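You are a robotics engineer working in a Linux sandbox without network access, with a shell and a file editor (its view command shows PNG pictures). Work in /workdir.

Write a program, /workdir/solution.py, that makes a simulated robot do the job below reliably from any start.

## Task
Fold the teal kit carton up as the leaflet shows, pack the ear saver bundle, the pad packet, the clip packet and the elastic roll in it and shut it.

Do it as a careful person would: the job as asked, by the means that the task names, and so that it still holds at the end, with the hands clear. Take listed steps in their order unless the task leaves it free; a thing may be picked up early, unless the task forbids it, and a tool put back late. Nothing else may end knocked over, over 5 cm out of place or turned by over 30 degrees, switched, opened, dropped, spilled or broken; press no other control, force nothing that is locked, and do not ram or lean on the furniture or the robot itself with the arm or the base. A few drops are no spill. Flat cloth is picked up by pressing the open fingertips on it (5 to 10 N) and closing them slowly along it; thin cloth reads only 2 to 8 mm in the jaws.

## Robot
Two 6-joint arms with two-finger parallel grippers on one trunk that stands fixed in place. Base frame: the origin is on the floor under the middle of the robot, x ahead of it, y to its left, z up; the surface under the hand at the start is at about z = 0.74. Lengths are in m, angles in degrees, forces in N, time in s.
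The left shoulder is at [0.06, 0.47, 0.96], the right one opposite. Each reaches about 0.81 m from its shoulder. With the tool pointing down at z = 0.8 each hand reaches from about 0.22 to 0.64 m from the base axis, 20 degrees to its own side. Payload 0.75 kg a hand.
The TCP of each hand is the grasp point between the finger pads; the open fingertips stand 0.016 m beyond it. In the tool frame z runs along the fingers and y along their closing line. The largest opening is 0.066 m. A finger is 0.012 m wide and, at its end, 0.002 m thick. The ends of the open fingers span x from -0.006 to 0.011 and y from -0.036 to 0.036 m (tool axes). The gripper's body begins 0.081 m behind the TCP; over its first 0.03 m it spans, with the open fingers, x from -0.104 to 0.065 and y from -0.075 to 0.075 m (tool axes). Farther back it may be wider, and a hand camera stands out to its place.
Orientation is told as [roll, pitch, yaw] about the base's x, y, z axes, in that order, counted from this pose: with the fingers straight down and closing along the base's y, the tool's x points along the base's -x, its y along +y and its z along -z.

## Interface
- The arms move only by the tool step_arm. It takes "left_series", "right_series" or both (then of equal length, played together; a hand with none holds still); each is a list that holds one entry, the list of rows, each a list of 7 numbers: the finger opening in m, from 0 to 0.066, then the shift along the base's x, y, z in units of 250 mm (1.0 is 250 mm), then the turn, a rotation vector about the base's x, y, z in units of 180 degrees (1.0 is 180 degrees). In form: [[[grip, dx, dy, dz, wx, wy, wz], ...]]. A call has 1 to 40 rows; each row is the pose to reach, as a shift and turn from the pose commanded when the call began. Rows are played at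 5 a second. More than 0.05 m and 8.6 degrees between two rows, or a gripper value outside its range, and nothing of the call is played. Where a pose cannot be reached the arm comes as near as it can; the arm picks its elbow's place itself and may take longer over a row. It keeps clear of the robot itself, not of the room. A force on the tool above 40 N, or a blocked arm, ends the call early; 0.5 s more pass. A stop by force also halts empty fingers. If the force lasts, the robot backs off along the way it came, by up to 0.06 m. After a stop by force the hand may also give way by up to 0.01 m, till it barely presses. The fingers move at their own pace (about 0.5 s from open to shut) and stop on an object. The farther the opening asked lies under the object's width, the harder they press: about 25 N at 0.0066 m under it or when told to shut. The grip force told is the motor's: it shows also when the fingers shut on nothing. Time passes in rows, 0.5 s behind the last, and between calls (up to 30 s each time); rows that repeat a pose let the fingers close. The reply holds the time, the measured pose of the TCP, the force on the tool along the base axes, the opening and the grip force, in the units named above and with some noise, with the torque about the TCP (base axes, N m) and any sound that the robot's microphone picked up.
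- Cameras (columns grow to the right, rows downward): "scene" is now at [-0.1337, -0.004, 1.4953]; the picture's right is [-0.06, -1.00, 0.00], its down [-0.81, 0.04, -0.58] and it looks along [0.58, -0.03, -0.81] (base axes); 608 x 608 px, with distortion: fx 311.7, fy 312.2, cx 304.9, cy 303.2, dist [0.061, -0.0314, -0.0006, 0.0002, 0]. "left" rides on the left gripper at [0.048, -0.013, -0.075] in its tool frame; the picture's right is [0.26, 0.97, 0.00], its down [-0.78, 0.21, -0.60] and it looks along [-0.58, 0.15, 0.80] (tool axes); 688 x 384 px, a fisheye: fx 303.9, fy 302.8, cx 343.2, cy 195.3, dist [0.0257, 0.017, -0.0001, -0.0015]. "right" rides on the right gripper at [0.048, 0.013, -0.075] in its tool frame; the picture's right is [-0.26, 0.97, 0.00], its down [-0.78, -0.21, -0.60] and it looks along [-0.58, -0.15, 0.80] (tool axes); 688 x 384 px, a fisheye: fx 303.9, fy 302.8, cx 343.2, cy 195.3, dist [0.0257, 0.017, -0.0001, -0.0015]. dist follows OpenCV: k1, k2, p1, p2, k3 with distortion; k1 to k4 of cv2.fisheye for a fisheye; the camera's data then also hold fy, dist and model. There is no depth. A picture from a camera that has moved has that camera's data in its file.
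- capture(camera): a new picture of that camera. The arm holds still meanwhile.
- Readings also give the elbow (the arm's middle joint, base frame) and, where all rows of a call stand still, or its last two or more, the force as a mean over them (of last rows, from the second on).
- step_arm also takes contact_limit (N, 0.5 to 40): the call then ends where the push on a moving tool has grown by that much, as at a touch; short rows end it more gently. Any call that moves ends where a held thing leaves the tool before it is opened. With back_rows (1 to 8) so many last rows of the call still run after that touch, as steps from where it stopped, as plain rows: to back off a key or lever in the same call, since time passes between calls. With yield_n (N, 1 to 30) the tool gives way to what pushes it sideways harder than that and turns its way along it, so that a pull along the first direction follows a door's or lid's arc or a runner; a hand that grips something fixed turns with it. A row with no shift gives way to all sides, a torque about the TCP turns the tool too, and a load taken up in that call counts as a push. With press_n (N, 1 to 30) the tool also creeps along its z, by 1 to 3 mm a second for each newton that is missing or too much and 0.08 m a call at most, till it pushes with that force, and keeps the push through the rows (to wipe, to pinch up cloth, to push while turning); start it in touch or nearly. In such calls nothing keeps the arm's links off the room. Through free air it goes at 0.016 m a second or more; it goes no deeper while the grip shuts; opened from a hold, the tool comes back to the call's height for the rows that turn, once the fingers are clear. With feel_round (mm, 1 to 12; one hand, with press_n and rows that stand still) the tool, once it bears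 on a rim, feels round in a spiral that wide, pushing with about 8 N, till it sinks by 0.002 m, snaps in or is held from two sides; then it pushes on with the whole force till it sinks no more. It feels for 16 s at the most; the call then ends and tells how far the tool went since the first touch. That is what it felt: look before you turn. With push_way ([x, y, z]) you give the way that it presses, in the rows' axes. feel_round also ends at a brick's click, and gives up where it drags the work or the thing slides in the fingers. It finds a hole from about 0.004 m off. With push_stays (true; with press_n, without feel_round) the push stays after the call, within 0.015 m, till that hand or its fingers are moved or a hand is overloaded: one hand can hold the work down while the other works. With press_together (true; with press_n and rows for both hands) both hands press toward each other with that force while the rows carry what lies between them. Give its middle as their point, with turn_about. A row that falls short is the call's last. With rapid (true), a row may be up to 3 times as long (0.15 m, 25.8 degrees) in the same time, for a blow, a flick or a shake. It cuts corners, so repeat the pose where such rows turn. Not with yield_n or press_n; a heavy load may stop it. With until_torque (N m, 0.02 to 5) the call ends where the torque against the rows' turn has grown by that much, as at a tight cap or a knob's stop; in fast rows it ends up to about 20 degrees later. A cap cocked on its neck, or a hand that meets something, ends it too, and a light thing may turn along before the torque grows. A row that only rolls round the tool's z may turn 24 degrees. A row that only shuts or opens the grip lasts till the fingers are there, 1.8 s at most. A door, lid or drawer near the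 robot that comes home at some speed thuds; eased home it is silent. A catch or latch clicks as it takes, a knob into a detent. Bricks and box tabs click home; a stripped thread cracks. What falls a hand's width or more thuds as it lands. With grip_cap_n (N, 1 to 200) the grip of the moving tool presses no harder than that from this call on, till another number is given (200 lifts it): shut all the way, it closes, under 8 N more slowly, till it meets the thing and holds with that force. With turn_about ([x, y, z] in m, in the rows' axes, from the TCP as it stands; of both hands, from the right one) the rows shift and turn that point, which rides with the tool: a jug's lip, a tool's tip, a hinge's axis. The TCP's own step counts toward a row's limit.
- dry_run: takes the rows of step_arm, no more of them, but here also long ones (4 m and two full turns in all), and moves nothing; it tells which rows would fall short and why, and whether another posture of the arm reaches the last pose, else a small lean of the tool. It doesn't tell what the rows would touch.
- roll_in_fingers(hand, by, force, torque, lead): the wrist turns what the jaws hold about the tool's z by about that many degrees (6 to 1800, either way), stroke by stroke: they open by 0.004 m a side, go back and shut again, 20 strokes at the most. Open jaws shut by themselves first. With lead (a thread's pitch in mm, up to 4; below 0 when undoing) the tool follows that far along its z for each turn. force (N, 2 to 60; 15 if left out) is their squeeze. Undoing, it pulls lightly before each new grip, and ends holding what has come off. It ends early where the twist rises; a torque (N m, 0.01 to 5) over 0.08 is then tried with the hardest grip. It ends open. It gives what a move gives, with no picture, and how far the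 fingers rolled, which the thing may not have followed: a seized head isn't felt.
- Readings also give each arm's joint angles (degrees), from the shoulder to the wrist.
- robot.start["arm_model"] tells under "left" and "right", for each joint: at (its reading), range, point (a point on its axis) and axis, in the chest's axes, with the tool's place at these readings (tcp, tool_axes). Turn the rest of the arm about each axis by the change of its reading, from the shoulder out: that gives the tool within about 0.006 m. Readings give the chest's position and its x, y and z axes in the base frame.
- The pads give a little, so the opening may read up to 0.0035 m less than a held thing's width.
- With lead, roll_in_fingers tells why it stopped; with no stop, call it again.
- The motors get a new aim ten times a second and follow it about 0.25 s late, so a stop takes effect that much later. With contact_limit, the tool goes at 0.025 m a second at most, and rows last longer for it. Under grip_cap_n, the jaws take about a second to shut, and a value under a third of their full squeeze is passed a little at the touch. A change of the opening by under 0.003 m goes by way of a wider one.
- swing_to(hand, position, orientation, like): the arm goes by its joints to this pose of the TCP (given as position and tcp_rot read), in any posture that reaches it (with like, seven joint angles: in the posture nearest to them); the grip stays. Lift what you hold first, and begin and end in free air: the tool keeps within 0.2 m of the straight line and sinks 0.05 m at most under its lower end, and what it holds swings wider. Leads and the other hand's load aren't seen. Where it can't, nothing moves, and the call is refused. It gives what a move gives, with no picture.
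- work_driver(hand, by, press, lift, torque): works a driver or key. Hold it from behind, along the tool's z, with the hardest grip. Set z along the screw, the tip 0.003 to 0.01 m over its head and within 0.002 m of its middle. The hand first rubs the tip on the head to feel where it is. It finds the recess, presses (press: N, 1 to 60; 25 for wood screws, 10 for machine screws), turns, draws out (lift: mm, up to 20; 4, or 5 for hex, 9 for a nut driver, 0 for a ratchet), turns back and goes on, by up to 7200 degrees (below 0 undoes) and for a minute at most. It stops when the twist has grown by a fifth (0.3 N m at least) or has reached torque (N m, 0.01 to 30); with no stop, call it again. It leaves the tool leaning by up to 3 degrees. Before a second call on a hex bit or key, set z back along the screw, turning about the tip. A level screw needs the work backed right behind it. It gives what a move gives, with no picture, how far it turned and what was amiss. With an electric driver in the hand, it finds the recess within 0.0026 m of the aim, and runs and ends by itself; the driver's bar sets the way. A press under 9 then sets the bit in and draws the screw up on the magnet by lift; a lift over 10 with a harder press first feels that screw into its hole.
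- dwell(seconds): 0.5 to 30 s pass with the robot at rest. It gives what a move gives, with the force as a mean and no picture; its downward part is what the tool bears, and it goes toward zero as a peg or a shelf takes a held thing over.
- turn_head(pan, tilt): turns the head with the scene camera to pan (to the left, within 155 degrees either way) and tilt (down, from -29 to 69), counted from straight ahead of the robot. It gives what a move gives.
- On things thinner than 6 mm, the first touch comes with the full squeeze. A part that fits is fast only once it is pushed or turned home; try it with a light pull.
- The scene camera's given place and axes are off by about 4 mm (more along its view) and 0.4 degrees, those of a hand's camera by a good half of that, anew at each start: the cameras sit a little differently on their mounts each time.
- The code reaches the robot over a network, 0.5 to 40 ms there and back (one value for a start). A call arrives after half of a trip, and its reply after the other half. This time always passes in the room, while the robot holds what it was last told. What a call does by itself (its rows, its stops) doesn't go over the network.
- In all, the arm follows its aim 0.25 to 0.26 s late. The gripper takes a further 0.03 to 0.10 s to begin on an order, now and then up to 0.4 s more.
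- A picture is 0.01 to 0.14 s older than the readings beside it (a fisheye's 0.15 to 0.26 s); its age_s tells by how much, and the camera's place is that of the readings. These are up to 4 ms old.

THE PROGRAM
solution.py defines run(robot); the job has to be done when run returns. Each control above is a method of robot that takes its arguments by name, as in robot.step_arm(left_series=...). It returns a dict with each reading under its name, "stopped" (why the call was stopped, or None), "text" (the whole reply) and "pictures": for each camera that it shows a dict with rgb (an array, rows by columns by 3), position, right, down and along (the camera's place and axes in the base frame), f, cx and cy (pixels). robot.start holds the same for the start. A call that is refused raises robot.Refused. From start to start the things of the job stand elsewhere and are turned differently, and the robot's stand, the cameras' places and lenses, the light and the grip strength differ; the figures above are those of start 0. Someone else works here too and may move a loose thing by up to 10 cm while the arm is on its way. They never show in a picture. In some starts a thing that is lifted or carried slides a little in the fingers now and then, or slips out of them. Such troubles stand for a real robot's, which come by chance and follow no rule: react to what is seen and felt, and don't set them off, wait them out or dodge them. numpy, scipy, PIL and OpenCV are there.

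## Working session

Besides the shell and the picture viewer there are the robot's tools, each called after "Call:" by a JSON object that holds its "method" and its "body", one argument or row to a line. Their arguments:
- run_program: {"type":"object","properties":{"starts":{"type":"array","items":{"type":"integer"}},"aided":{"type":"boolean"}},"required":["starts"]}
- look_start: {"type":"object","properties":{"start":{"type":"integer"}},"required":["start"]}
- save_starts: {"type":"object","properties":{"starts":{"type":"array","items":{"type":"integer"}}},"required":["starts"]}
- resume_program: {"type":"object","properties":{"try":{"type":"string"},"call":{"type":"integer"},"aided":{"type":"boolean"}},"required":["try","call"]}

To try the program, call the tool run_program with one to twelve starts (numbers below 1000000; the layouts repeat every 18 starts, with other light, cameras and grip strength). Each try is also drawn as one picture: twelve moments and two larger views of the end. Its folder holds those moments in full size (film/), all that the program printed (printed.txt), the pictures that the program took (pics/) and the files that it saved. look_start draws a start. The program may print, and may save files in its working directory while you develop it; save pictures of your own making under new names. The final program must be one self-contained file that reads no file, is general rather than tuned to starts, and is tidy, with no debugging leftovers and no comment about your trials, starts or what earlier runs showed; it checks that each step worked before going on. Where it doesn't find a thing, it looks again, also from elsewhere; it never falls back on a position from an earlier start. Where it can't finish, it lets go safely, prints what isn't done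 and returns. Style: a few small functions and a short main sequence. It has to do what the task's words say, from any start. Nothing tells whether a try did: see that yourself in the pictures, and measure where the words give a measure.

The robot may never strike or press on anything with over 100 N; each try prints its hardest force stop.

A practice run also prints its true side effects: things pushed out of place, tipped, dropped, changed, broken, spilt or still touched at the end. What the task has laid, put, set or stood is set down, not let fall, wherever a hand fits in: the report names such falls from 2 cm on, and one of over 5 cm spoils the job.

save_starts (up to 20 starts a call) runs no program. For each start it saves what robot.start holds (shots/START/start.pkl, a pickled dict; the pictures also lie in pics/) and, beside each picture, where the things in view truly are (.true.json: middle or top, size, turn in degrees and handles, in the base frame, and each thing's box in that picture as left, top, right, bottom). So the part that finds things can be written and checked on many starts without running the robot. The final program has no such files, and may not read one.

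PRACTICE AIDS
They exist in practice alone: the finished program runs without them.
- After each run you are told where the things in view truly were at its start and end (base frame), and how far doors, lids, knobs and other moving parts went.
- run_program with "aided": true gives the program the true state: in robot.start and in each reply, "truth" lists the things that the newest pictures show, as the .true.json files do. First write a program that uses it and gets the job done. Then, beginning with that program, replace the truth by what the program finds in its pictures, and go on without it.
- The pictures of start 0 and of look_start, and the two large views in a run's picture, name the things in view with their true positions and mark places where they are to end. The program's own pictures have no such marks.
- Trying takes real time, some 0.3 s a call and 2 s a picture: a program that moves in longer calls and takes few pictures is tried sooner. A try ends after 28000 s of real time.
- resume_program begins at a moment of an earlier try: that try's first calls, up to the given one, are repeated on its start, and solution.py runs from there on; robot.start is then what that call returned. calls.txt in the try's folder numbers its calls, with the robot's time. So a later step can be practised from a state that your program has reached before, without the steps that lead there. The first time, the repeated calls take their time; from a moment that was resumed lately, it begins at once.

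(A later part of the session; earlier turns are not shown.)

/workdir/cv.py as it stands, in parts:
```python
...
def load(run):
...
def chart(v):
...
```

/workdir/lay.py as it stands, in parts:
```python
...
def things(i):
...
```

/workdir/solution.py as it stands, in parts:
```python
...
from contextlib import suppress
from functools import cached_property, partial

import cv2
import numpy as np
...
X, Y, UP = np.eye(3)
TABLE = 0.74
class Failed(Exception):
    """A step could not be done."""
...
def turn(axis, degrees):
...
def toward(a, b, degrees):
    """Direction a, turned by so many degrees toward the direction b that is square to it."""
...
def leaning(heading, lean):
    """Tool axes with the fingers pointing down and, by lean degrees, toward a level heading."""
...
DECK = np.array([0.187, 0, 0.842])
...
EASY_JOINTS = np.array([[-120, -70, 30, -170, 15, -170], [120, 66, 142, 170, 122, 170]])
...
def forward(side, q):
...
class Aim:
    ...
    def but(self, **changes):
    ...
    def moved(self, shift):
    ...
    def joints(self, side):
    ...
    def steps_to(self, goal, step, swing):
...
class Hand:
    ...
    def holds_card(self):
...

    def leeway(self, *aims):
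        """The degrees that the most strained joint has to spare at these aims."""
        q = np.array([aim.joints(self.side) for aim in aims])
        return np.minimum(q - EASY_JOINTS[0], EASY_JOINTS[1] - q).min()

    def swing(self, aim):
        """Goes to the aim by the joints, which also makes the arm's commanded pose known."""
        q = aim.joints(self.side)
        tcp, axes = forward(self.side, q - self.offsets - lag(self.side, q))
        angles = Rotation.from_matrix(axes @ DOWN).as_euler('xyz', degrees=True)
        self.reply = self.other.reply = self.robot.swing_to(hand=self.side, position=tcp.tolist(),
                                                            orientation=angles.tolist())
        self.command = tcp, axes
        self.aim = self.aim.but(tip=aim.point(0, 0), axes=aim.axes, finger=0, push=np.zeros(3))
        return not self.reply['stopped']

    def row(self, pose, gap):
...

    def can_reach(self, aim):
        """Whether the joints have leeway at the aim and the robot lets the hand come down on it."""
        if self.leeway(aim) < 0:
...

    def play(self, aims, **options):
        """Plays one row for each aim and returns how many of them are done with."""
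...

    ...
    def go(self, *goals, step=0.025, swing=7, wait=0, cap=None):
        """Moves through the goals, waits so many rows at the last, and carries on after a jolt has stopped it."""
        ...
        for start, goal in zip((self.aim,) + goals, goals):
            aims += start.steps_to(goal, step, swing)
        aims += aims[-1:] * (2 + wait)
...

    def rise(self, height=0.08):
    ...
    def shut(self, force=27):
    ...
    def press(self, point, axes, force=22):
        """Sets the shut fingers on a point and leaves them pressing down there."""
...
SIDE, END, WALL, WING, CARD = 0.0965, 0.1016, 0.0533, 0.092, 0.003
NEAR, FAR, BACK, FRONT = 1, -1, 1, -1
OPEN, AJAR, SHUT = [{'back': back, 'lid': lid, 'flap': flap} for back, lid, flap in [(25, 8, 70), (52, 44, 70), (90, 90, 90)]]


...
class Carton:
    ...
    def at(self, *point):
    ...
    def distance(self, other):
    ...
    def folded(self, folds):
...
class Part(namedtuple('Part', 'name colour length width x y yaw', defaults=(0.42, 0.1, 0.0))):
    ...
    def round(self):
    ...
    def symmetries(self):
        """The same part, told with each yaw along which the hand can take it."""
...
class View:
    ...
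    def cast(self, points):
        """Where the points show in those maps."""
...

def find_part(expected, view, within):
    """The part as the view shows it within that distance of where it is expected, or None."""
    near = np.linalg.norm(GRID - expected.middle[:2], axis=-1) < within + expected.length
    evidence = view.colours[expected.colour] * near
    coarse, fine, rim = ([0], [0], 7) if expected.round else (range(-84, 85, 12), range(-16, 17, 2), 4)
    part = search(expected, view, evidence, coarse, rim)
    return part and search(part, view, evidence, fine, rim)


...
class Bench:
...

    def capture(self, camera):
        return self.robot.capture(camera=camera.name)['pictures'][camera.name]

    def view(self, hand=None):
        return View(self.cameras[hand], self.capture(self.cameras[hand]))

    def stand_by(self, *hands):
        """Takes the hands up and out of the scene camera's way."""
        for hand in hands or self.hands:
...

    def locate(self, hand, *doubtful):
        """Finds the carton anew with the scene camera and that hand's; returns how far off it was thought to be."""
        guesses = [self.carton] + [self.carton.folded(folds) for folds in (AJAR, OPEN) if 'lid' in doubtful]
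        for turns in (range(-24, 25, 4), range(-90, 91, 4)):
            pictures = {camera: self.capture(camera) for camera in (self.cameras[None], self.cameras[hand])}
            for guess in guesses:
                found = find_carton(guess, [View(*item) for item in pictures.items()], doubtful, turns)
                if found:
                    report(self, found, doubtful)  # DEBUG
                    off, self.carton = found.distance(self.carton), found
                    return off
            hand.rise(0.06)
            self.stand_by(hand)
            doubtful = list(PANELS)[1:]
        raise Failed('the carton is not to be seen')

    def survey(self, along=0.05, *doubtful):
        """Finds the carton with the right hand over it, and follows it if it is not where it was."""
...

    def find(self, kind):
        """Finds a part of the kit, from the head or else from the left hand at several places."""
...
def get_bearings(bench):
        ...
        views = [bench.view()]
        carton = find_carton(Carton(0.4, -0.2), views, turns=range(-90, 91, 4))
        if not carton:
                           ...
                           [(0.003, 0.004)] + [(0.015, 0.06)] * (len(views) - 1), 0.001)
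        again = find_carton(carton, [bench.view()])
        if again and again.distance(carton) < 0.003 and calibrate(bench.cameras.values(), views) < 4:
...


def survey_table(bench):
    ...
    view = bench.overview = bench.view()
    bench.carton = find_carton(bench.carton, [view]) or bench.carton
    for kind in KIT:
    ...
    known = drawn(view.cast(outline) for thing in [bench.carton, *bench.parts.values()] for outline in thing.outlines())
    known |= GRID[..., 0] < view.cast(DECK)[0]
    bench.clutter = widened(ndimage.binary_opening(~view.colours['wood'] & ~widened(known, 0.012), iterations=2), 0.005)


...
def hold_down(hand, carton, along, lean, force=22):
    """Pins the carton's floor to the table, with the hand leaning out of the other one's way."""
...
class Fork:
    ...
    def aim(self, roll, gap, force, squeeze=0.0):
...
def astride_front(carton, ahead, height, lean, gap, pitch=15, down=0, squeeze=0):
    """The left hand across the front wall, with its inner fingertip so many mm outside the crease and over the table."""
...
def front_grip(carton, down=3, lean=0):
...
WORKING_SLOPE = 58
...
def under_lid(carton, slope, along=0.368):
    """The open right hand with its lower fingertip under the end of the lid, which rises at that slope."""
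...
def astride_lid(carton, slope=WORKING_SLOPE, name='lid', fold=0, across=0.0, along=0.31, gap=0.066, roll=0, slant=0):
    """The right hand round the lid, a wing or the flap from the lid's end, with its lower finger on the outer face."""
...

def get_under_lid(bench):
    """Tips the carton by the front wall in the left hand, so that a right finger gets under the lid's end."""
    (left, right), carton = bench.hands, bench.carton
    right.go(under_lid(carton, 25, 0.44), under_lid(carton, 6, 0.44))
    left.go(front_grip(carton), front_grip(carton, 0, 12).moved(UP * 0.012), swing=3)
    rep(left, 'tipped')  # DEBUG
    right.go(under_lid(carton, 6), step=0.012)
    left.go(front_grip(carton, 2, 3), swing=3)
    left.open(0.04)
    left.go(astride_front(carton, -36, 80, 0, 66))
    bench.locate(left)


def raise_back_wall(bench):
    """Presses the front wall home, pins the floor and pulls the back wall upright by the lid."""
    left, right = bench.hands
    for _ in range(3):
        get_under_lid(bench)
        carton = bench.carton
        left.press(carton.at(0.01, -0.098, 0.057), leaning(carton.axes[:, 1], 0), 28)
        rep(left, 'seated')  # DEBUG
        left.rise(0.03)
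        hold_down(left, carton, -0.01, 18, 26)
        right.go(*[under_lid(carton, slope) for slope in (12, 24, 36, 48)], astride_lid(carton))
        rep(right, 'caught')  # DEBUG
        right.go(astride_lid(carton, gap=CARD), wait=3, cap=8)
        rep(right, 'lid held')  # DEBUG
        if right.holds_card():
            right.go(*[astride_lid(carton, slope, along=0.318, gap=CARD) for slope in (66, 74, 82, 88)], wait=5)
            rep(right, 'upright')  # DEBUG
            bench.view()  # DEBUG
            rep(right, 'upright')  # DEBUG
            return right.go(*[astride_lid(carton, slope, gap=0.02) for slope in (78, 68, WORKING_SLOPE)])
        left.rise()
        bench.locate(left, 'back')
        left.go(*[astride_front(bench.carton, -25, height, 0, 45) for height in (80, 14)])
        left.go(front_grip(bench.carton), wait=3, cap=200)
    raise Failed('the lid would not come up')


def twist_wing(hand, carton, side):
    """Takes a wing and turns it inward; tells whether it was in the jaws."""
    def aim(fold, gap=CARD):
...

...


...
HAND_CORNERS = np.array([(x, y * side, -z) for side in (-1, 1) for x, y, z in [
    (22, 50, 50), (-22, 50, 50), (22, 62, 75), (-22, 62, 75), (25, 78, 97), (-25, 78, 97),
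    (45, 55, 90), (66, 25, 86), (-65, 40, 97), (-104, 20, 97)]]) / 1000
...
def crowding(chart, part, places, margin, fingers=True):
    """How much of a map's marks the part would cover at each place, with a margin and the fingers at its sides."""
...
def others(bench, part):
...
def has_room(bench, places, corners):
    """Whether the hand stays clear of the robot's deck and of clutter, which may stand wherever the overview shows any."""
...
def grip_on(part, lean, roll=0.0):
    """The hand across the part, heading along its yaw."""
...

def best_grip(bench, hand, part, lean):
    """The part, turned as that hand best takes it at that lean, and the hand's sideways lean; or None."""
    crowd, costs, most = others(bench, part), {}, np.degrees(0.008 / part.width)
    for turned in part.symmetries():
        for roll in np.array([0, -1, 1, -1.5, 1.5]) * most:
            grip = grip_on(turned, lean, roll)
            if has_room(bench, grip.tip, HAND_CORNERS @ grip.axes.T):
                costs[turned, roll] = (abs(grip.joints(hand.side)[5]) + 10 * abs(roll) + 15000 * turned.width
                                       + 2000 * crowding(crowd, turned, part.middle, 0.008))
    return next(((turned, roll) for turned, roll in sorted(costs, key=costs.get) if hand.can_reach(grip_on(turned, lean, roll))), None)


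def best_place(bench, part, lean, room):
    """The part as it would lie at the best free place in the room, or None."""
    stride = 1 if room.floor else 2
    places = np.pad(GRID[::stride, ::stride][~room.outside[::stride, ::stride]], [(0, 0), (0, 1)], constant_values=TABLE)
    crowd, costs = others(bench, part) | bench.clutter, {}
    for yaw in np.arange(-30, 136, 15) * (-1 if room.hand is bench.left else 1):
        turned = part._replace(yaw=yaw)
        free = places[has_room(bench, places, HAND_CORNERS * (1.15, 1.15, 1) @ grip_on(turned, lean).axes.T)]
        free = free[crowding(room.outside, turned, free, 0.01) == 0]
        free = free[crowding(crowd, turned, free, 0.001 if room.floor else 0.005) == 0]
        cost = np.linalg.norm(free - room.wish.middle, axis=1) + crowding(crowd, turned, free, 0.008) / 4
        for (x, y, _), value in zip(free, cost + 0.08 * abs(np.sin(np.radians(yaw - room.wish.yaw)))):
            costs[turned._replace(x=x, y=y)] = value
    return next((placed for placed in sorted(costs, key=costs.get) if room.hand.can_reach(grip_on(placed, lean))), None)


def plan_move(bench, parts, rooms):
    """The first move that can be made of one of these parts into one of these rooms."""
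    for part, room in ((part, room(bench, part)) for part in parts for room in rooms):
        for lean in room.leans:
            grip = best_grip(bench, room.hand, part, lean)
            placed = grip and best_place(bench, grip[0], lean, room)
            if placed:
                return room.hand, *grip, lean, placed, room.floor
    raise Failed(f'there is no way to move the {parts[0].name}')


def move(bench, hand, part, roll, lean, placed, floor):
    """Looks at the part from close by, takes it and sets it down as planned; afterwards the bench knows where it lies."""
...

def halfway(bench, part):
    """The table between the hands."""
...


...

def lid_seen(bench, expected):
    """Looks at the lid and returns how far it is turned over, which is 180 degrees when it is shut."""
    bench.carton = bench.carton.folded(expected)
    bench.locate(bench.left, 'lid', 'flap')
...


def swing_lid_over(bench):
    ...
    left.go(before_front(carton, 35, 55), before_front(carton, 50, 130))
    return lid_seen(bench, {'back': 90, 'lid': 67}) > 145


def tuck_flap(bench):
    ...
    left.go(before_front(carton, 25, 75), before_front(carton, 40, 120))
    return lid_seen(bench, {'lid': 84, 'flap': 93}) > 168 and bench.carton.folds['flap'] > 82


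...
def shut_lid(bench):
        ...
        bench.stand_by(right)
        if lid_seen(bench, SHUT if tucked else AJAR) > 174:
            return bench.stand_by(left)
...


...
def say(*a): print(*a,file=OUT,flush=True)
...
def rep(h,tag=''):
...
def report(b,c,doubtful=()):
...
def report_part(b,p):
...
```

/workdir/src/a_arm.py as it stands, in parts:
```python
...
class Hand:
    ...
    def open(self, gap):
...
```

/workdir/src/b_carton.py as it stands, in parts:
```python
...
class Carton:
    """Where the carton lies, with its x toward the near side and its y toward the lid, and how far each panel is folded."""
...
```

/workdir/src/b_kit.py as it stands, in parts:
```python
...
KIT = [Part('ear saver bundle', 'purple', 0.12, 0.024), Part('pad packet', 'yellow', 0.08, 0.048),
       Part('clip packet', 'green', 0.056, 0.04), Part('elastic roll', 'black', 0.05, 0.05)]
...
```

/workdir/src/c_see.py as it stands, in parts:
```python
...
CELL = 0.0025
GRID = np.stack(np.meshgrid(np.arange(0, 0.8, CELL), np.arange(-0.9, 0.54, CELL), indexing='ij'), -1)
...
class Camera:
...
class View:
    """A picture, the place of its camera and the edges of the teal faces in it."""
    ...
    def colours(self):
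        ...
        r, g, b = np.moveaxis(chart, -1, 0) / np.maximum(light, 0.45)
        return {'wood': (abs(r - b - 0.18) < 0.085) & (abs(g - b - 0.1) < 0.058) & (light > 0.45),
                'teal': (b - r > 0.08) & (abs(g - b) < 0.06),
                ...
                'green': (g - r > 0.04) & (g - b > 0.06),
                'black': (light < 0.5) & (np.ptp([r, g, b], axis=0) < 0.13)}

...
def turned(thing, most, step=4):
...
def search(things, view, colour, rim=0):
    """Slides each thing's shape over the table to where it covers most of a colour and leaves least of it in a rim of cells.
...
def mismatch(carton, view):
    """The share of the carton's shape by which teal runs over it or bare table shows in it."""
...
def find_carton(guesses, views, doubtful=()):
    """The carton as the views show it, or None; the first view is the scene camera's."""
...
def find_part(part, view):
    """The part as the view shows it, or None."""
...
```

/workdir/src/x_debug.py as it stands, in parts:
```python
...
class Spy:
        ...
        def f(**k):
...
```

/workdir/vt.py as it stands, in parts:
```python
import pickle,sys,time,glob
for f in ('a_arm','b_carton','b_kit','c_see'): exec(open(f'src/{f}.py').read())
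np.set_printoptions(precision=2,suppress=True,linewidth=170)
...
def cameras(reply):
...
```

```bash
cd /workdir; cat > t.py <<'EOF'
from cv import *
import json
from lay import things
ims=[]
for i in list(range(18))+list(range(198,218)):
    s=pickle.load(open(f'shots/{i}/start.pkl','rb')); T={t['name']:t for t in things(i)}
    v=View(Camera('scene'),s['pictures']['scene']); o=[]
    c=find_carton(turned(Carton(.4,-.2),88),[v]); t=T['teal kit carton']
    o.append('C%.2f'%search.score+(' m%.2f e%.0f'%(mismatch(c,v),np.linalg.norm(c.origin-t['centre'])*1000) if c else ' NONE'))
    for k in KIT:
        p=find_part(k,v); t=T.get(k.name)
        e=np.linalg.norm((p.middle-t['centre'])[:2])*1000 if p and t else 0; a=0 if not(p and t) or p.round else abs((p.yaw-t['yaw']+90)%180-90)
        o.append('%s%.2f'%(k.name[:2],search.score)+('' if p and e<14 and a<10 else '!(%.0f/%.0f)'%(e,a) if p else '!none'))
    print(i,*o); ims.append(chart(v)[40:,:230])
cv2.imwrite('pics/a.png',np.vstack([np.hstack(ims[i:i+6]) for i in range(18,36,6)]))
EOF
time python3 t.py 2>&1 | tail -38
```

```text
0 C0.95 m0.00 e3 ea0.43 pa0.49 cl0.50 el0.49
1 C0.73 m0.00 e14 ea0.48!(17/1) pa0.11!none cl0.40!(15/1) el0.19!(1244/0)
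2 C0.93 m0.00 e10 ea0.33 pa0.30 cl0.40 el0.19!(593/0)
3 C0.90 m0.00 e1 ea0.13!none pa0.41 cl0.43 el0.48
4 C0.70 m0.00 e7 ea0.37 pa0.47 cl0.40 el0.10!none
5 C0.85 m0.00 e11 ea0.37!(16/2) pa0.43 cl0.43!(15/4) el0.17!none
6 C0.75 m0.00 e7 ea0.40 pa0.32 cl0.45 el0.41
7 C0.86 m0.00 e12 ea0.42 pa0.49!(16/0) cl0.48!(16/1) el0.68!(529/0)
8 C0.96 m0.00 e3 ea0.40 pa0.46 cl0.44 el0.55!(586/0)
9 C0.79 m0.00 e7 ea0.41 pa0.46 cl0.23 el0.36
10 C0.74 m0.00 e14 ea0.25 pa0.44 cl0.42 el0.43!(15/0)
11 C0.96 m0.00 e6 ea0.40 pa0.48 cl0.47 el0.65!(1022/0)
12 C0.95 m0.00 e11 ea0.43 pa0.44 cl0.35 el0.41
13 C0.93 m0.00 e10 ea0.46 pa0.30 cl0.47 el0.69!(561/0)
14 C0.95 m0.00 e7 ea0.36 pa0.45 cl0.46 el0.54
15 C0.91 m0.00 e5 ea0.18 pa0.43!(14/2) cl0.12!none el0.51!(393/0)
16 C0.74 m0.00 e8 ea0.37 pa0.35 cl0.46 el0.53
17 C0.72 m0.00 e4 ea0.40 pa0.46 cl0.45 el0.61
198 C0.94 m0.00 e2 ea0.43 pa0.45 cl0.45 el0.52
199 C0.70 m0.00 e4 ea0.47 pa0.49 cl0.48 el0.56
200 C0.95 m0.00 e8 ea0.37 pa0.21 cl0.39 el0.65!(477/0)
201 C0.90 m0.00 e6 ea0.25 pa0.40 cl0.46 el0.62!(654/0)
202 C0.78 m0.00 e7 ea0.34 pa0.49 cl0.47 el0.53
203 C0.90 m0.00 e5 ea0.38 pa0.29 cl0.40 el0.42!(336/0)
204 C0.78 m0.00 e11 ea0.42 pa0.44!(16/3) cl0.44!(17/0) el0.49!(593/0)
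205 C0.84 m0.00 e5 ea0.38 pa0.51 cl0.48 el0.52
206 C0.94 m0.00 e5 ea0.34 pa0.40 cl0.34 el0.43!(559/0)
207 C0.85 m0.00 e9 ea0.49 pa0.45 cl0.29 el0.54
208 C0.76 m0.00 e4 ea0.28 pa0.43 cl0.39 el0.39
209 C0.97 m0.00 e8 ea0.43 pa0.48 cl0.51 el0.52
210 C0.93 m0.00 e6 ea0.37 pa0.34 cl0.32 el0.40!(408/0)
211 C0.93 m0.00 e4 ea0.45 pa0.45 cl0.29 el0.53
212 C0.91 m0.00 e10 ea0.37 pa0.48 cl0.41 el0.62!(548/0)
213 C0.92 m0.00 e10 ea0.22 pa0.52!(16/2) cl0.16!none el0.56!(14/0)
214 C0.73 m0.00 e4 ea0.41 pa0.49 cl0.46 el0.53
215 C0.69 m0.00 e9 ea0.38 pa0.45 cl0.39 el0.43
216 C0.95 m0.00 e5 ea0.43 pa0.51 cl0.50 el0.53
217 C0.69 m0.00 e9 ea0.49 pa0.48 cl0.41 el0.69!(612/0)
real	0m24.458s
user	0m23.429s
sys	0m0.844s
```

View /workdir/pics/a.png

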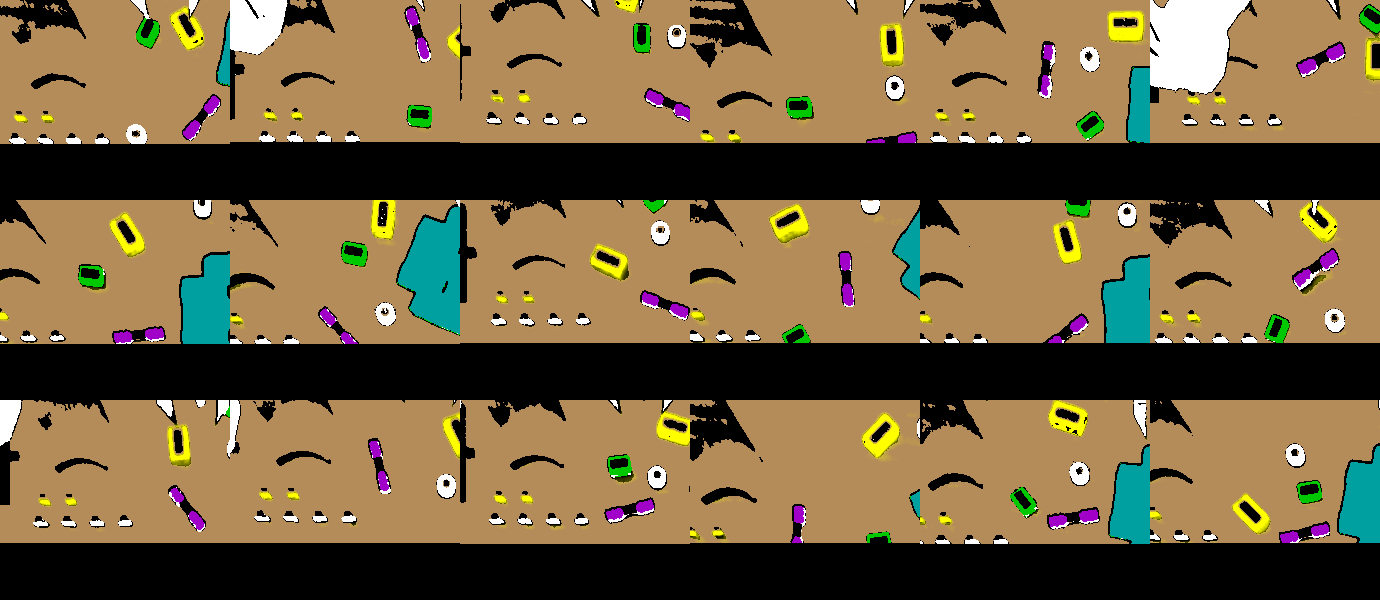

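```bash
cd /workdir; python3 - <<'EOF'
p='src/c_see.py'; s=open(p).read()
s=s.replace('''        return {'wood': (abs''','''        patches, _ = ndimage.label((light < 0.5) & (np.ptp([r, g, b], axis=0) < 0.13))
        arms = np.isin(patches, patches[(abs(GRID - (0.38, 0.1)) > (0.3, 0.36)).any(-1)])
        return {'wood': (abs''')
s=s.replace("""'black': (light < 0.5) & (np.ptp([r, g, b], axis=0) < 0.13)}""","""'black': ~arms & (np.bincount(patches.ravel())[patches] * CELL ** 2 < 0.007)}""")
open(p,'w').write(s)
EOF
python3 t.py | grep -o "^[0-9]* \|el.*" | paste - - | grep '!' | tr '\n' ';'; cat > t2.py <<'EOF'
from cv import *
for run in sys.argv[1:]:
    V=load(run); print('\n'+run)
    for i,v in V.items():
        o=[]
        for k in KIT:
            p=find_part(k,v); t=v.T.get(k.name)
            if p and t:
                e=np.linalg.norm((p.middle-t['centre'])[:2])*1000; a=0 if p.round else abs((p.yaw-t['yaw']+90)%180-90)
                if e>9 or a>8: o.append('%s%.2f(%.0f/%.0f)'%(k.name[:2],search.score,e,a))
        if o: print(i,v.camera.name[0],*o,end='; ')
EOF
python3 t2.py 098_start111 098_start109 095
```

```text
5 	el0.51!(15/0);10 	el0.43!(15/0);204 	el0.40!(19/0);213 	el0.56!(14/0);
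098_start111
13 l ea0.19(56/88) pa0.37(13/14); 15 l el0.33(304/0); 24 r pa0.55(10/0); 28 r pa0.22(23/86); 30 r el0.32(157/0); 71 r ea0.19(61/52) pa0.34(11/3); 103 l el0.21(229/0); 
098_start109
13 l ea0.24(8/9); 15 l pa0.46(4/11) el0.43(385/0); 28 r ea0.25(10/9); 30 r el0.22(161/0); 44 r el0.25(191/0); 552 l el0.23(203/0); 567 l el0.24(307/0); 574 l el0.35(329/0); 578 l el0.29(233/0); 636 r ea0.25(87/6); 676 r el0.21(353/0); 700 r el0.21(318/0); 716 r pa0.54(9/1); 727 l el0.19(184/0); 761 r ea0.21(89/12); 784 l el0.20(341/0); 794 l pa0.19(28/3); 798 l el0.51(174/0); 808 l el0.21(300/0); 812 l el0.51(177/0); 
095
27 l el0.26(263/0); 29 l el0.22(261/0); 33 l el0.29(290/0); 38 l pa0.27(11/1) el0.31(286/0); 40 l pa0.27(11/1) el0.31(286/0); 52 s cl0.41(16/7); 70 l ea0.32(10/4) el0.40(13/0); 
```

```bash
cd /workdir; python3 - <<'EOF'
def sub(p,*pairs):
    s=open(p).read()
    for a,b in zip(pairs[::2],pairs[1::2]):
        assert s.count(a)==1,(p,a,s.count(a)); s=s.replace(a,b)
    open(p,'w').write(s)
open('ed.py','w').write('''def sub(p,*pairs):
    p='/workdir/src/'+p+'.py'; s=open(p).read()
    for a,b in zip(pairs[::2],pairs[1::2]):
        assert s.count(a)==1,(p,a,s.count(a)); s=s.replace(a,b)
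    open(p,'w').write(s)
def between(p,a,b,new):
    p='/workdir/src/'+p+'.py'; s=open(p).read(); i=s.index(a); j=s.index(b,i) if b else len(s)
    open(p,'w').write(s[:i]+new+s[j:])
''')
EOF
python3 - <<'EOF'
import sys; sys.path.insert(0,'/workdir')
from ed import *
between('c_see','def find_part(',None,'''def find_part(expected, view, within):
    """The part as the view shows it within that distance of where it is expected, or None."""
    part = expected
    for most, step in [(0, 1)] if part.round else [(84, 12), (16, 2)]:
        part = part and search(turned(part, most, step), view, part.colour, 7 if part.round else 4)
    return part if part and np.linalg.norm(part.middle - expected.middle) < within else None
''')
between('d_bench','    def capture(','    def stand_by','''    def view(self, hand=None):
        camera = self.cameras[hand]
        return View(camera, self.robot.capture(camera=camera.name)['pictures'][camera.name])

''')
between('d_bench','    def locate(','    def survey(','''    def locate(self, hand, *doubtful):
        """Finds the carton anew with the scene camera and that hand's; returns how far off it was thought to be."""
        lids = [self.carton.folded({'back': back, 'lid': lid}) for back in range(0, 91, 15) for lid in range(0, 91, 15)]
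        for most in (24, 88):
            for guesses, unsure in ((turned(self.carton, most), doubtful), (lids, ('back', 'lid', *doubtful))):
                found = find_carton(guesses, [self.view(), self.view(hand)], unsure)
                if found:
                    report(self, found, unsure)  # DEBUG
                    off, self.carton = found.distance(self.carton), found
                    return off
            hand.rise(0.06)
            self.stand_by(hand)
        raise Failed('the carton is not to be seen')

''')
sub('d_bench','find_carton(Carton(0.4, -0.2), views, turns=range(-90, 91, 4))','find_carton(turned(Carton(0.4, -0.2), 88), views)',
 'find_carton(carton, [bench.view()])','find_carton(turned(carton, 24), [bench.view()])',
 'find_carton(bench.carton, [view])','find_carton(turned(bench.carton, 88), [view])',
 "    known |= GRID[..., 0] < view.cast(DECK)[0]\n","    known |= GRID[..., 0] < view.cast(DECK)[0] + 0.003\n")
sub('b_carton',"OPEN, AJAR, SHUT = [{'back': back, 'lid': lid, 'flap': flap} for back, lid, flap in [(25, 8, 70), (52, 44, 70), (90, 90, 90)]]\n","")
sub('f_shut',"lid_seen(bench, SHUT if tucked else AJAR)","lid_seen(bench, *((90, 90, 90) if tucked else (52, 44, 70)))",
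 "def lid_seen(bench, expected):","def lid_seen(bench, back, lid, flap):",
 '"""Looks at the lid and returns how far it is turned over, which is 180 degrees when it is shut."""','"""Looks at the lid, expected with these folds, and returns how far it is turned over: 180 degrees when shut."""',
 "bench.carton.folded(expected)","bench.carton.folded({'back': back, 'lid': lid, 'flap': flap})",
 "lid_seen(bench, {'back': 90, 'lid': 67})","lid_seen(bench, 90, 67, 70)","lid_seen(bench, {'lid': 84, 'flap': 93})","lid_seen(bench, 90, 84, 93)")
between('a_arm','    def can_reach(','    def play(','''    def route(self, start, goal, step, swing):
        """The aims from start to goal, the way round that the wrist can turn."""
        first, last = start.joints(self.side), goal.joints(self.side)
        if abs(last - first)[5] < 120:
            return start.steps_to(goal, step, swing)
        middle = goal.but(tip=(start.tip + goal.tip) / 2, axes=forward(self.side, (first + last) / 2)[1])
        return start.steps_to(middle, step, swing) + middle.steps_to(goal, step, swing)

    def can_reach(self, aim):
        """Whether the joints have leeway at the aim and the robot lets the hand come down on it."""
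        if self.leeway(aim) < 0:
            return False
        rows = [self.row(forward(self.side, stage.joints(self.side) - self.offsets), aim.gap)
                for stage in self.route(self.aim, aim.moved(UP * 0.075), 1, 180) + [aim]]
        return 'fall short' not in self.robot.dry_run(**{self.side + '_series': [rows]})['text']

''')
sub('a_arm',"aims += start.steps_to(goal, step, swing)","aims += self.route(start, goal, step, swing)")
between('a_arm','    def leeway(','    def swing(','''    def leeway(self, aim):
        """The degrees that the most strained joint has to spare at an aim."""
        q = aim.joints(self.side)
        return np.minimum(q - EASY_JOINTS[0], EASY_JOINTS[1] - q).min()

''')
between('f_pack','def best_grip(','def halfway(','''def best_grip(bench, hand, part, lean):
    """The part, turned as that hand best takes it at that lean, and the hand's sideways lean; or None."""
    crowd, costs, most = others(bench, part), {}, np.degrees(0.008 / part.width)
    for taken in part.symmetries():
        for roll in np.array([0, -1, 1, -1.5, 1.5]) * most:
            grip = grip_on(taken, lean, roll)
            if has_room(bench, grip.tip, HAND_CORNERS @ grip.axes.T):
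                costs[taken, roll] = (abs(grip.joints(hand.side)[5]) + 10 * abs(roll) + 15000 * taken.width
                                      + 2000 * crowding(crowd, taken, part.middle, 0.008))
    return next(((taken, roll) for taken, roll in sorted(costs, key=costs.get) if hand.can_reach(grip_on(taken, lean, roll))), None)


def best_place(bench, part, lean, room):
    """The part as it would lie at the best free place in the room, or None."""
    stride = 1 if room.floor else 2
    places = np.pad(GRID[::stride, ::stride][~room.outside[::stride, ::stride]], [(0, 0), (0, 1)], constant_values=TABLE)
    crowd, costs = others(bench, part) | bench.clutter, {}
    for yaw in np.arange(-30, 136, 15) * (-1 if room.hand is bench.left else 1):
        placed = part._replace(yaw=yaw)
        free = places[has_room(bench, places, HAND_CORNERS * (1.15, 1.15, 1) @ grip_on(placed, lean).axes.T)]
        free = free[crowding(room.outside, placed, free, 0.01) == 0]
        free = free[crowding(crowd, placed, free, 0.001 if room.floor else 0.005) == 0]
        cost = np.linalg.norm(free - room.wish.middle, axis=1) + crowding(crowd, placed, free, 0.008) / 4
        for (x, y, _), value in zip(free, cost + 0.08 * abs(np.sin(np.radians(yaw - room.wish.yaw)))):
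            costs[placed._replace(x=x, y=y)] = value
    easy = (placed for placed in sorted(costs, key=costs.get) if room.hand.leeway(grip_on(placed, lean)) > 0)
    return next((placed for placed in islice(easy, 0, 60, 12) if room.hand.can_reach(grip_on(placed, lean))), None)


def plan_move(bench, parts, rooms):
    """The first move that can be made of one of these parts into one of these rooms."""
    for part, room in ((part, room(bench, part)) for part in parts for room in rooms):
        if abs(room.hand.other.aim.tip[1]) < 0.35:
            bench.stand_by(room.hand.other)
        for lean in room.leans:
            grip = best_grip(bench, room.hand, part, lean)
            placed = grip and best_place(bench, grip[0], lean, room)
            if placed:
                return room.hand, *grip, lean, placed, room.floor
    raise Failed(f'there is no way to move the {parts[0].name}')


def look_at(bench, hand, part, lean, roll=0.0):
    """The part as the hand's camera shows it from above and a little behind, or None."""
    behind = -toward(X, Y, part.yaw) * max(0.0, 0.02 + 0.075 * np.radians(lean))
    hand.go(grip_on(part, lean, roll).moved(UP * 0.08 + behind).but(gap=0.066))
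    seen = find_part(part, bench.view(hand), 0.12)
    report_part(bench, seen)  # DEBUG
    return seen


def move(bench, hand, part, roll, lean, placed, floor):
    """Looks at the part from close by, takes it and sets it down as planned; afterwards the bench knows where it lies."""
    say('move', part.name, hand.side, 'yaw %.0f roll %.0f lean %d to %.3f %.3f %d' % (part.yaw, roll, lean, *placed[4:]))  # DEBUG
    seen = look_at(bench, hand, part, lean, roll)
    if seen and np.linalg.norm(seen.middle - part.middle) < 0.015 and abs(seen.yaw - part.yaw) < 15:
        grip, high = grip_on(seen, lean, roll), UP * (0.068 if floor else 0.032)
        goal = grip_on(placed, lean).but(tip=placed.middle + UP * (grip.tip[2] - TABLE + floor))
        hand.go(grip.moved(UP * 0.06), grip, step=0.012)
        rep(hand, 'at part')  # DEBUG
        if abs(hand.shut(16) - part.width) < 0.012:
            hand.go(*[aim.but(gap=0.0) for aim in (grip.moved(high), goal.moved(high))], step=0.018)
        rep(hand, 'carried')  # DEBUG
        if abs(hand.width - part.width) < 0.012:
            hand.go(goal.but(gap=0.0), step=0.01)
            seen, roll = placed, 0.0
        hand.open(min(0.066, max(hand.width, part.width) + 0.01))
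        hand.rise(0.06)
        seen = look_at(bench, hand, seen, lean, roll)
    if seen:
        bench.parts[part.name] = seen
    else:
        bench.stand_by(hand)
        bench.find(part)


''')
sub('a_arm',"from functools import cached_property, partial\n","from functools import cached_property, partial\nfrom itertools import islice\n")
between('e_fold','def get_under_lid(','def twist_wing(','''def get_under_lid(bench):
    """Tips the carton by the front wall in the left hand, so that a right finger gets under the lid's end."""
    (left, right), carton = bench.hands, bench.carton
    right.go(under_lid(carton, 25, 0.45), under_lid(carton, 10, 0.45))
    left.go(front_grip(carton), front_grip(carton, 0, 10).moved(UP * 0.01), swing=3)
    rep(left, 'tipped')  # DEBUG
    right.go(under_lid(carton, 10), step=0.012)
    left.go(front_grip(carton, 2, 3), swing=3)
    left.open(0.04)
    left.go(astride_front(carton, -36, 80, 0, 66))
    bench.carton = carton.folded({'back': 6, 'lid': 4})
    bench.locate(left)


def raise_back_wall(bench):
    """Presses the front wall home, pins the floor and pulls the back wall upright by the lid."""
    left, right = bench.hands
    for _ in range(3):
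        get_under_lid(bench)
        carton = bench.carton
        left.press(carton.at(0.01, -0.098, 0.057), leaning(carton.axes[:, 1], 0), 28)
        rep(left, 'seated')  # DEBUG
        left.rise(0.03)
        hold_down(left, carton, -0.01, 18, 26)
        right.go(under_lid(carton, 24), astride_lid(carton, 26))
        right.go(astride_lid(carton, 30, gap=CARD), wait=3, cap=200)
        rep(right, 'lid held')  # DEBUG
        if right.holds_card():
            right.go(*[astride_lid(carton, slope, fold=-slope / 10, along=0.312, gap=CARD) for slope in range(40, 97, 8)], wait=5)
            bench.view()  # DEBUG
            rep(right, 'upright')  # DEBUG
            return right.go(*[astride_lid(carton, slope, gap=0.02) for slope in (78, 68, WORKING_SLOPE)])
        right.go(astride_lid(carton, 30), astride_lid(carton, 30, along=0.42))
        left.rise()
        bench.locate(left)
        left.go(*[astride_front(bench.carton, -25, height, 0, 45) for height in (80, 14)])
        left.go(front_grip(bench.carton), wait=3, cap=200)
    raise Failed('the lid would not come up')


''')
EOF
cd /workdir; python3 mk.py 99 098_start109 7; python3 - <<'EOF'
G={'__name__':'dry'}; exec(open('/workdir/solution.py').read(),G); globals().update(G)
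c=Carton(.378,-.02)
for a in [under_lid(c,10,.45),under_lid(c,24),astride_lid(c,26),astride_lid(c,30,along=.42),astride_lid(c,96,fold=-9.6)]: print(a.joints('right').round(), a.tip.round(3))
EOF
```

```text
resume 098_start109 776
[-26.  27. 120.  50.  74. -59.] [ 0.378 -0.465  0.801]
[-10.  15. 126.  60.  69. -49.] [ 0.378 -0.366  0.848]
[ -3.  22. 128.  73.  69. -58.] [ 0.378 -0.31   0.831]
[-17.  11. 123.  57.  81. -46.] [ 0.378 -0.398  0.899]
[49. 26. 71.  2. 80. 48.] [ 0.378 -0.127  0.949]
```

Call:
{"method": "resume_program", "body": {
  "try": "092_start108",
  "call": 261,
  "aided": true
}}

```text
start 108: the program ran to its end; ended at 813 s after 159 calls; force stops 1, the hardest at 40 N; side effects: none; picture: runs/100_start108/film.png
truly, at the start (base frame, m): teal kit carton middle [0.444, -0.228, 0.741], turned 170.0 degrees; ear saver bundle middle [0.297, 0.033, 0.75], turned 141.0 degrees; teal kit carton inside top [0.444, -0.23, 0.743], turned 170.0 degrees; pad packet middle [0.518, 0.07, 0.751], turned 31.0 degrees; clip packet middle [0.508, 0.167, 0.751], turned -26.0 degrees; elastic roll middle [0.254, 0.193, 0.75], turned -111.0 degrees; wide pad middle [0.245, 0.28, 0.749], turned -85.0 degrees; shield visor middle [0.499, 0.39, 0.82], turned -93.0 degrees; chin guard middle [0.391, 0.39, 0.747], turned -88.0 degrees; wide pad middle [0.245, 0.35, 0.749], turned -88.0 degrees; teal kit carton inner wall middle [0.478, -0.044, 0.741], turned to 0.0 degrees (shut 90.0, open 0.0); teal kit carton right side middle [0.323, -0.206, 0.741], turned to 0.0 degrees (shut 90.0, open 0.0); teal kit carton right front ear middle [0.346, -0.081, 0.741], turned to -0.0 degrees (shut 90.0, open 0.0); teal kit carton wall top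 middle [0.472, -0.073, 0.741], turned to -0.0 degrees (shut 90.0, open 0.0); temple pad middle [0.3, 0.415, 0.749], turned -86.0 degrees; teal kit carton front wall middle [0.467, -0.102, 0.741], turned to -0.0 degrees (shut 90.0, open 0.0)
truly, at the end (base frame, m): teal kit carton middle [0.382, -0.004, 0.741], turned -179.0 degrees; teal kit carton inside top [0.382, -0.006, 0.743], turned -179.0 degrees; temple pad middle [0.3, 0.415, 0.749], turned -86.0 degrees; wide pad middle [0.245, 0.42, 0.749], turned -94.0 degrees; wide pad middle [0.245, 0.35, 0.749], turned -88.0 degrees; temple pad middle [0.3, 0.48, 0.749], turned -93.0 degrees; chin guard middle [0.391, 0.39, 0.747], turned -88.0 degrees; wide pad middle [0.245, 0.49, 0.749], turned -87.0 degrees; wide pad middle [0.245, 0.28, 0.749], turned -85.0 degrees; shield visor middle [0.513, 0.422, 0.82], turned -93.0 degrees; teal kit carton back wall middle [0.384, -0.107, 0.768], turned to 87.7 degrees (shut 90.0, open 0.0); teal kit carton wall top middle [0.381, 0.094, 0.795], turned to 88.8 degrees (shut 90.0, open 0.0); teal kit carton front wall middle [0.381, 0.098, 0.768], turned to 89.5 degrees (shut 90.0, open 0.0); teal kit carton inner wall middle [0.381, 0.091, 0.769], turned to 90.4 degrees (shut 90.0, open 0.0); teal kit carton lid middle [0.382, -0.011, 0.792], turned to 93.4 degrees (shut 90.0, open 0.0); teal kit carton right lid wing middle [0.294, -0.009, 0.772], turned to 99.1 degrees (shut 90.0, open 0.0)
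truly, parts that move: teal kit carton inner wall turns from 90 (shut) to 0 (open) degrees: 0 at the start, 0 to 100.9 on the way, 90.4 at the end; teal kit carton right side turns from 90 (shut) to 0 (open) degrees: 0 at the start, 0 to 91.4 on the way, 90.6 at the end; teal kit carton right front ear turns from 90 (shut) to 0 (open) degrees: -0 at the start, -0 to 89.6 on the way, 89.6 at the end; teal kit carton wall top turns from 90 (shut) to 0 (open) degrees: -0 at the start, -0 to 89.1 on the way, 88.8 at the end; teal kit carton front wall turns from 90 (shut) to 0 (open) degrees: -0 at the start, -0 to 89.8 on the way, 89.5 at the end; teal kit carton right back ear turns from 90 (shut) to 0 (open) degrees: 90 at the start, 89.4 to 91 on the way, 89.5 at the end; teal kit carton left side turns from 90 (shut) to 0 (open) degrees: 91.2 at the start, 90.9 to 91.2 on the way, 90.9 at the end; teal kit carton back wall turns from 90 (shut) to 0 (open) degrees: -0 at the start, -0 to 90.5 on the way, 87.7 at the end
```

```bash
cd /workdir; cat $(ls -d runs/*|tail -1)/out.txt | cut -c1-130; tail -8 /tmp/load.txt
```

```text
266 tipped l e-1,0,-3 F-4 g8.3/33 fw=90 iw=101 wt=80 rs=91 rbe=90 ls=91 lbe=92 l=-2 C382,-18,766/180/10
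272 see 376,-16/180.0 err -7,-1/-1.0 ls=78(91) bw=9(-0) rfe=81(90)
STOP 8 stopped in row 8 (left hand): the force on the tool passed its limit at 40 N (th
277 seated l e-1,2,-1 F23 g0.0/0 iw=90 wt=89 l=4 rfe=90 C385,-15,746/180/2
280 hold l e1,3,0 F20 g0.0/0 l=6 C384,-14,741/180/0
282 lid held r e-1,-2,-1 F0 g2.1/33 l=11 
284 upright r e1,-3,1 F-6 g2.1/33 bw=85 l=5 
== mark 8 call 286 t 552.5 
288 wing held r e0,-2,1 F0 g1.8/33 bw=56 
291 free r e0,-2,1 F-2 g29.9/0 bw=19 lf=-4 l=-0 llw=74 
292 caught r e0,-1,0 F-1 g65.8/0 l=4 C382,-13,741/180/0
295 flat r e4,-3,0 F0 g7.8/7 lf=-1 l=2 llw=159 C379,-15,741/178/0
296 rest r e0,-1,0 F1 g66.0/0 llw=92 
298 wing held r e0,1,0 F1 g1.8/33 bw=56 rlw=-2 
301 free r e1,-1,-1 F-1 g29.9/0 bw=17 rlw=72 lf=-4 l=-2 C383,-13,741/180/0
302 caught r e0,0,1 F-1 g65.8/0 l=5 
305 flat r e0,1,2 F2 g4.7/22 rlw=172 lf=-1 l=3 
306 rest r e0,0,0 F1 g66.0/0 rlw=100 
308 flap held r e0,0,1 F-3 g1.8/33 
311 flap rest r e0,0,-1 F1 g39.8/0 bw=19 lf=70 l=-1 
313 see 378,-16/179.8 err -4,-4/-1.2 rlw=97(99) llw=93(92) bw=21(19) l=-3(-1) lf=69(70) rfe=81(90)
== mark 9 call 315 t 648.1 
move ear saver bundle left yaw -90 roll 0 lean 12 to 0.378 0.035 0
   ear  310,182/-90 s0.50 err 0,-3/-1 z10
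321 at part l e1,1,0 F-1 g43.9/0 
323 carried l e0,1,0 F-2 g23.1/14 
   ear  382,37/0 s0.46 err 3,-1/0 z13
330 see 378,-13/179.9 err -4,-1/-1.1 rfe=80(90)
move pad packet left yaw -90 roll 0 lean 12 to 0.417 -0.030 -90
   pad  442,185/-92 s0.54 err -1,-4/-2 z11
335 at part l e1,1,-1 F-1 g66.0/0 
337 carried l e1,0,6 F1 g46.5/15 
   pad  418,-35/-90 s0.51 err -5,-8/-2 z14
344 see 379,-15/179.8 err -3,-3/-1.2 rfe=80(90)
move clip packet left yaw -24 roll 0 lean 12 to 0.338 -0.070 -90
   clip 508,162/-26 s0.50 err -0,-5/0 z11
349 at part l e1,0,2 F0 g60.6/0 
350 carried l e1,0,2 F0 g0.0/10 
   clip 510,252/72 s0.38 err -4,-4/-82 z11
356 see 378,-15/179.9 err -4,-3/-1.1 rfe=80(90)
move clip packet left yaw 252 roll -11 lean 12 to 0.335 -0.070 -90
   clip 513,250/336 s0.50 err -1,-6/2 z11
362 see 378,-14/180.2 err -4,-2/-0.8 wt=82(89) rfe=80(90)
move clip packet left yaw 336 roll -11 lean 12 to 0.335 -0.068 -90
   clip 515,252/334 s0.51 err 1,-4/0 z11
367 at part l e1,-1,0 F-1 g59.8/0 
369 carried l e1,-2,2 F1 g41.3/14 
   clip 335,-70/-90 s0.50 err -3,-5/2 z14
376 see 379,-13/179.9 err -3,-1/-1.1 wt=82(89) rfe=80(90)
move elastic roll left yaw 250 roll 0 lean 12 to 0.338 -0.008 -90
   elas 252,192/250 s0.65 err -2,-1/0 z10
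381 at part l e1,0,0 F-1 g66.0/0 
383 carried l e0,1,1 F-2 g49.1/16 
   elas 335,-10/-90 s0.68 err -5,-5/0 z13
390 see 377,-12/180.2 err -3,-0/-0.8 wt=82(89) rfe=80(90)
== mark 10 call 391 t 759.1 C380,-12,741/181/0
394 see 377,-12/180.3 err -3,-0/-0.7 wt=81(89) rfe=83(90)
397 lid up r e0,-1,3 F1 g65.8/0 bw=79 l=6 C380,-6,741/181/0
398 lid 70 r e1,1,3 F-1 g66.0/1 bw=90 l=66 
401 see 377,-5/180.5 err -4,1/-0.5 wt=80(89) l=67(66) lf=72(70) rfe=83(90)
402 tuck l e0,0,0 F-1 g66.0/0 
403 tuck l e0,0,0 F0 g66.0/0 
404 tuck l e0,2,-1 F-2 g66.0/0 lf=85 
405 tuck l e0,2,0 F-1 g66.0/0 bw=87 lf=103 l=72 
406 tuck l e2,1,0 F0 g66.0/0 lbe=90 l=78 C382,-7,741/181/0
407 tuck l e1,1,0 F0 g66.0/0 l=82 
408 83 r e2,-4,1 F6 g66.0/1 bw=89 lf=116 l=84 
411 see 379,-4/180.8 err -3,-0/-0.2 wt=80(89) l=85(84) lf=94(93) rfe=83(90)
413 shut l e-1,1,-2 F0 g66.0/0 lf=87 l=93 C382,-4,741/181/0
415 free l e1,-1,-1 F-2 g66.0/0 
418 see 378,-4/180.5 err -4,0/-0.5 wt=80(89) l=92(93) lf=90(86) rfe=83(90)
== mark 11 call 420 t 812.6 
07:00:04 0.00 0.09 0.07 2/131 11311
07:00:34 0.06 0.09 0.08 2/129 11314
07:01:04 0.04 0.08 0.07 1/129 11317
07:01:34 0.02 0.07 0.07 2/129 11320
07:02:04 0.01 0.07 0.07 3/129 11323
07:02:34 0.01 0.06 0.06 1/129 11326
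07:03:04 0.00 0.05 0.06 2/129 11329
07:03:34 0.00 0.05 0.06 2/126 11333
```

```bash
cd /workdir; pkill -f "proc/loadavg"; cat > mv.py <<'EOF'
"""mv.py run... : other things that moved"""
import pickle,sys,glob,numpy as np
for d in sorted(x for a in sys.argv[1:] for x in glob.glob('runs/'+a+'*')):
    s,L=pickle.load(open(d+'/log.pkl','rb')); P={}; o=[]
    for i,r in enumerate([s]+[r for n,k,r in L]):
        for t in r.get('truth',[]):
            n=t['name']
            if 'carton' in n or n in('ear saver bundle','pad packet','clip packet','elastic roll'): continue
            c=np.array(t['centre']); Q=P.setdefault(n,[]); e=[np.linalg.norm(c-q) for q in Q]
            if not Q or (min(e)>0.055 and 'pad' in n): Q.append(c)
            elif min(e)>0.003: o.append('%d %s %s'%(i,n,((c-Q[np.argmin(e)])*1000).round())); Q[np.argmin(e)]=c
    print(d,o)
EOF
python3 mv.py 100 095 098; python3 - <<'EOF'
import sys; sys.path.insert(0,'/workdir')
from lay import things
for t in things(0):
    if 'carton' not in t['name']: print({k:v for k,v in t.items() if k in('name','centre','size','yaw')})
for i in range(18): print(i,[(t['name'][:5],*t['centre'][:2],round(t['yaw'])) for t in {t['name']:t for t in things(i)+things(198+i)}.values() if t['name'] in('shield visor','leaflet')])
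EOF
```

```text
runs/095_start108 []
runs/098_start109 []
runs/098_start111 []
runs/100_start108 ['98 shield visor [17. 32.  0.]', '104 shield visor [-3.  0.  0.]']
{'name': 'ear saver bundle', 'centre': [0.297, 0.033, 0.75], 'size': [0.12, 0.024, 0.021], 'yaw': 141.0}
{'name': 'pad packet', 'centre': [0.518, 0.07, 0.751], 'size': [0.08, 0.048, 0.022], 'yaw': 31.0}
{'name': 'clip packet', 'centre': [0.508, 0.167, 0.751], 'size': [0.056, 0.04, 0.022], 'yaw': -26.0}
{'name': 'elastic roll', 'centre': [0.254, 0.193, 0.75], 'size': [0.05, 0.05, 0.02], 'yaw': -111.0}
{'name': 'wide pad', 'centre': [0.245, 0.28, 0.749], 'size': [0.036, 0.018, 0.018], 'yaw': -85.0}
{'name': 'shield visor', 'centre': [0.499, 0.391, 0.82], 'size': [0.182, 0.064, 0.16], 'yaw': -93.0}
{'name': 'chin guard', 'centre': [0.391, 0.39, 0.747], 'size': [0.134, 0.031, 0.015], 'yaw': -88.0}
{'name': 'wide pad', 'centre': [0.245, 0.35, 0.749], 'size': [0.036, 0.018, 0.018], 'yaw': -88.0}
{'name': 'temple pad', 'centre': [0.3, 0.415, 0.749], 'size': [0.024, 0.018, 0.018], 'yaw': -86.0}
0 [('shiel', 0.499, 0.39, -93)]
1 [('leafl', 0.692, -0.392, -82)]
2 []
3 [('leafl', 0.668, -0.303, -104)]
4 [('shiel', 0.499, 0.391, -93)]
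5 [('leafl', 0.732, -0.428, -98)]
6 [('shiel', 0.499, 0.491, -93)]
7 [('shiel', 0.499, 0.491, -93)]
8 []
9 [('shiel', 0.499, 0.49, -93)]
10 []
11 [('leafl', 0.66, -0.273, -92)]
12 []
13 []
14 []
15 [('leafl', 0.692, -0.163, -98)]
16 [('shiel', 0.499, 0.44, -93)]
17 []
```

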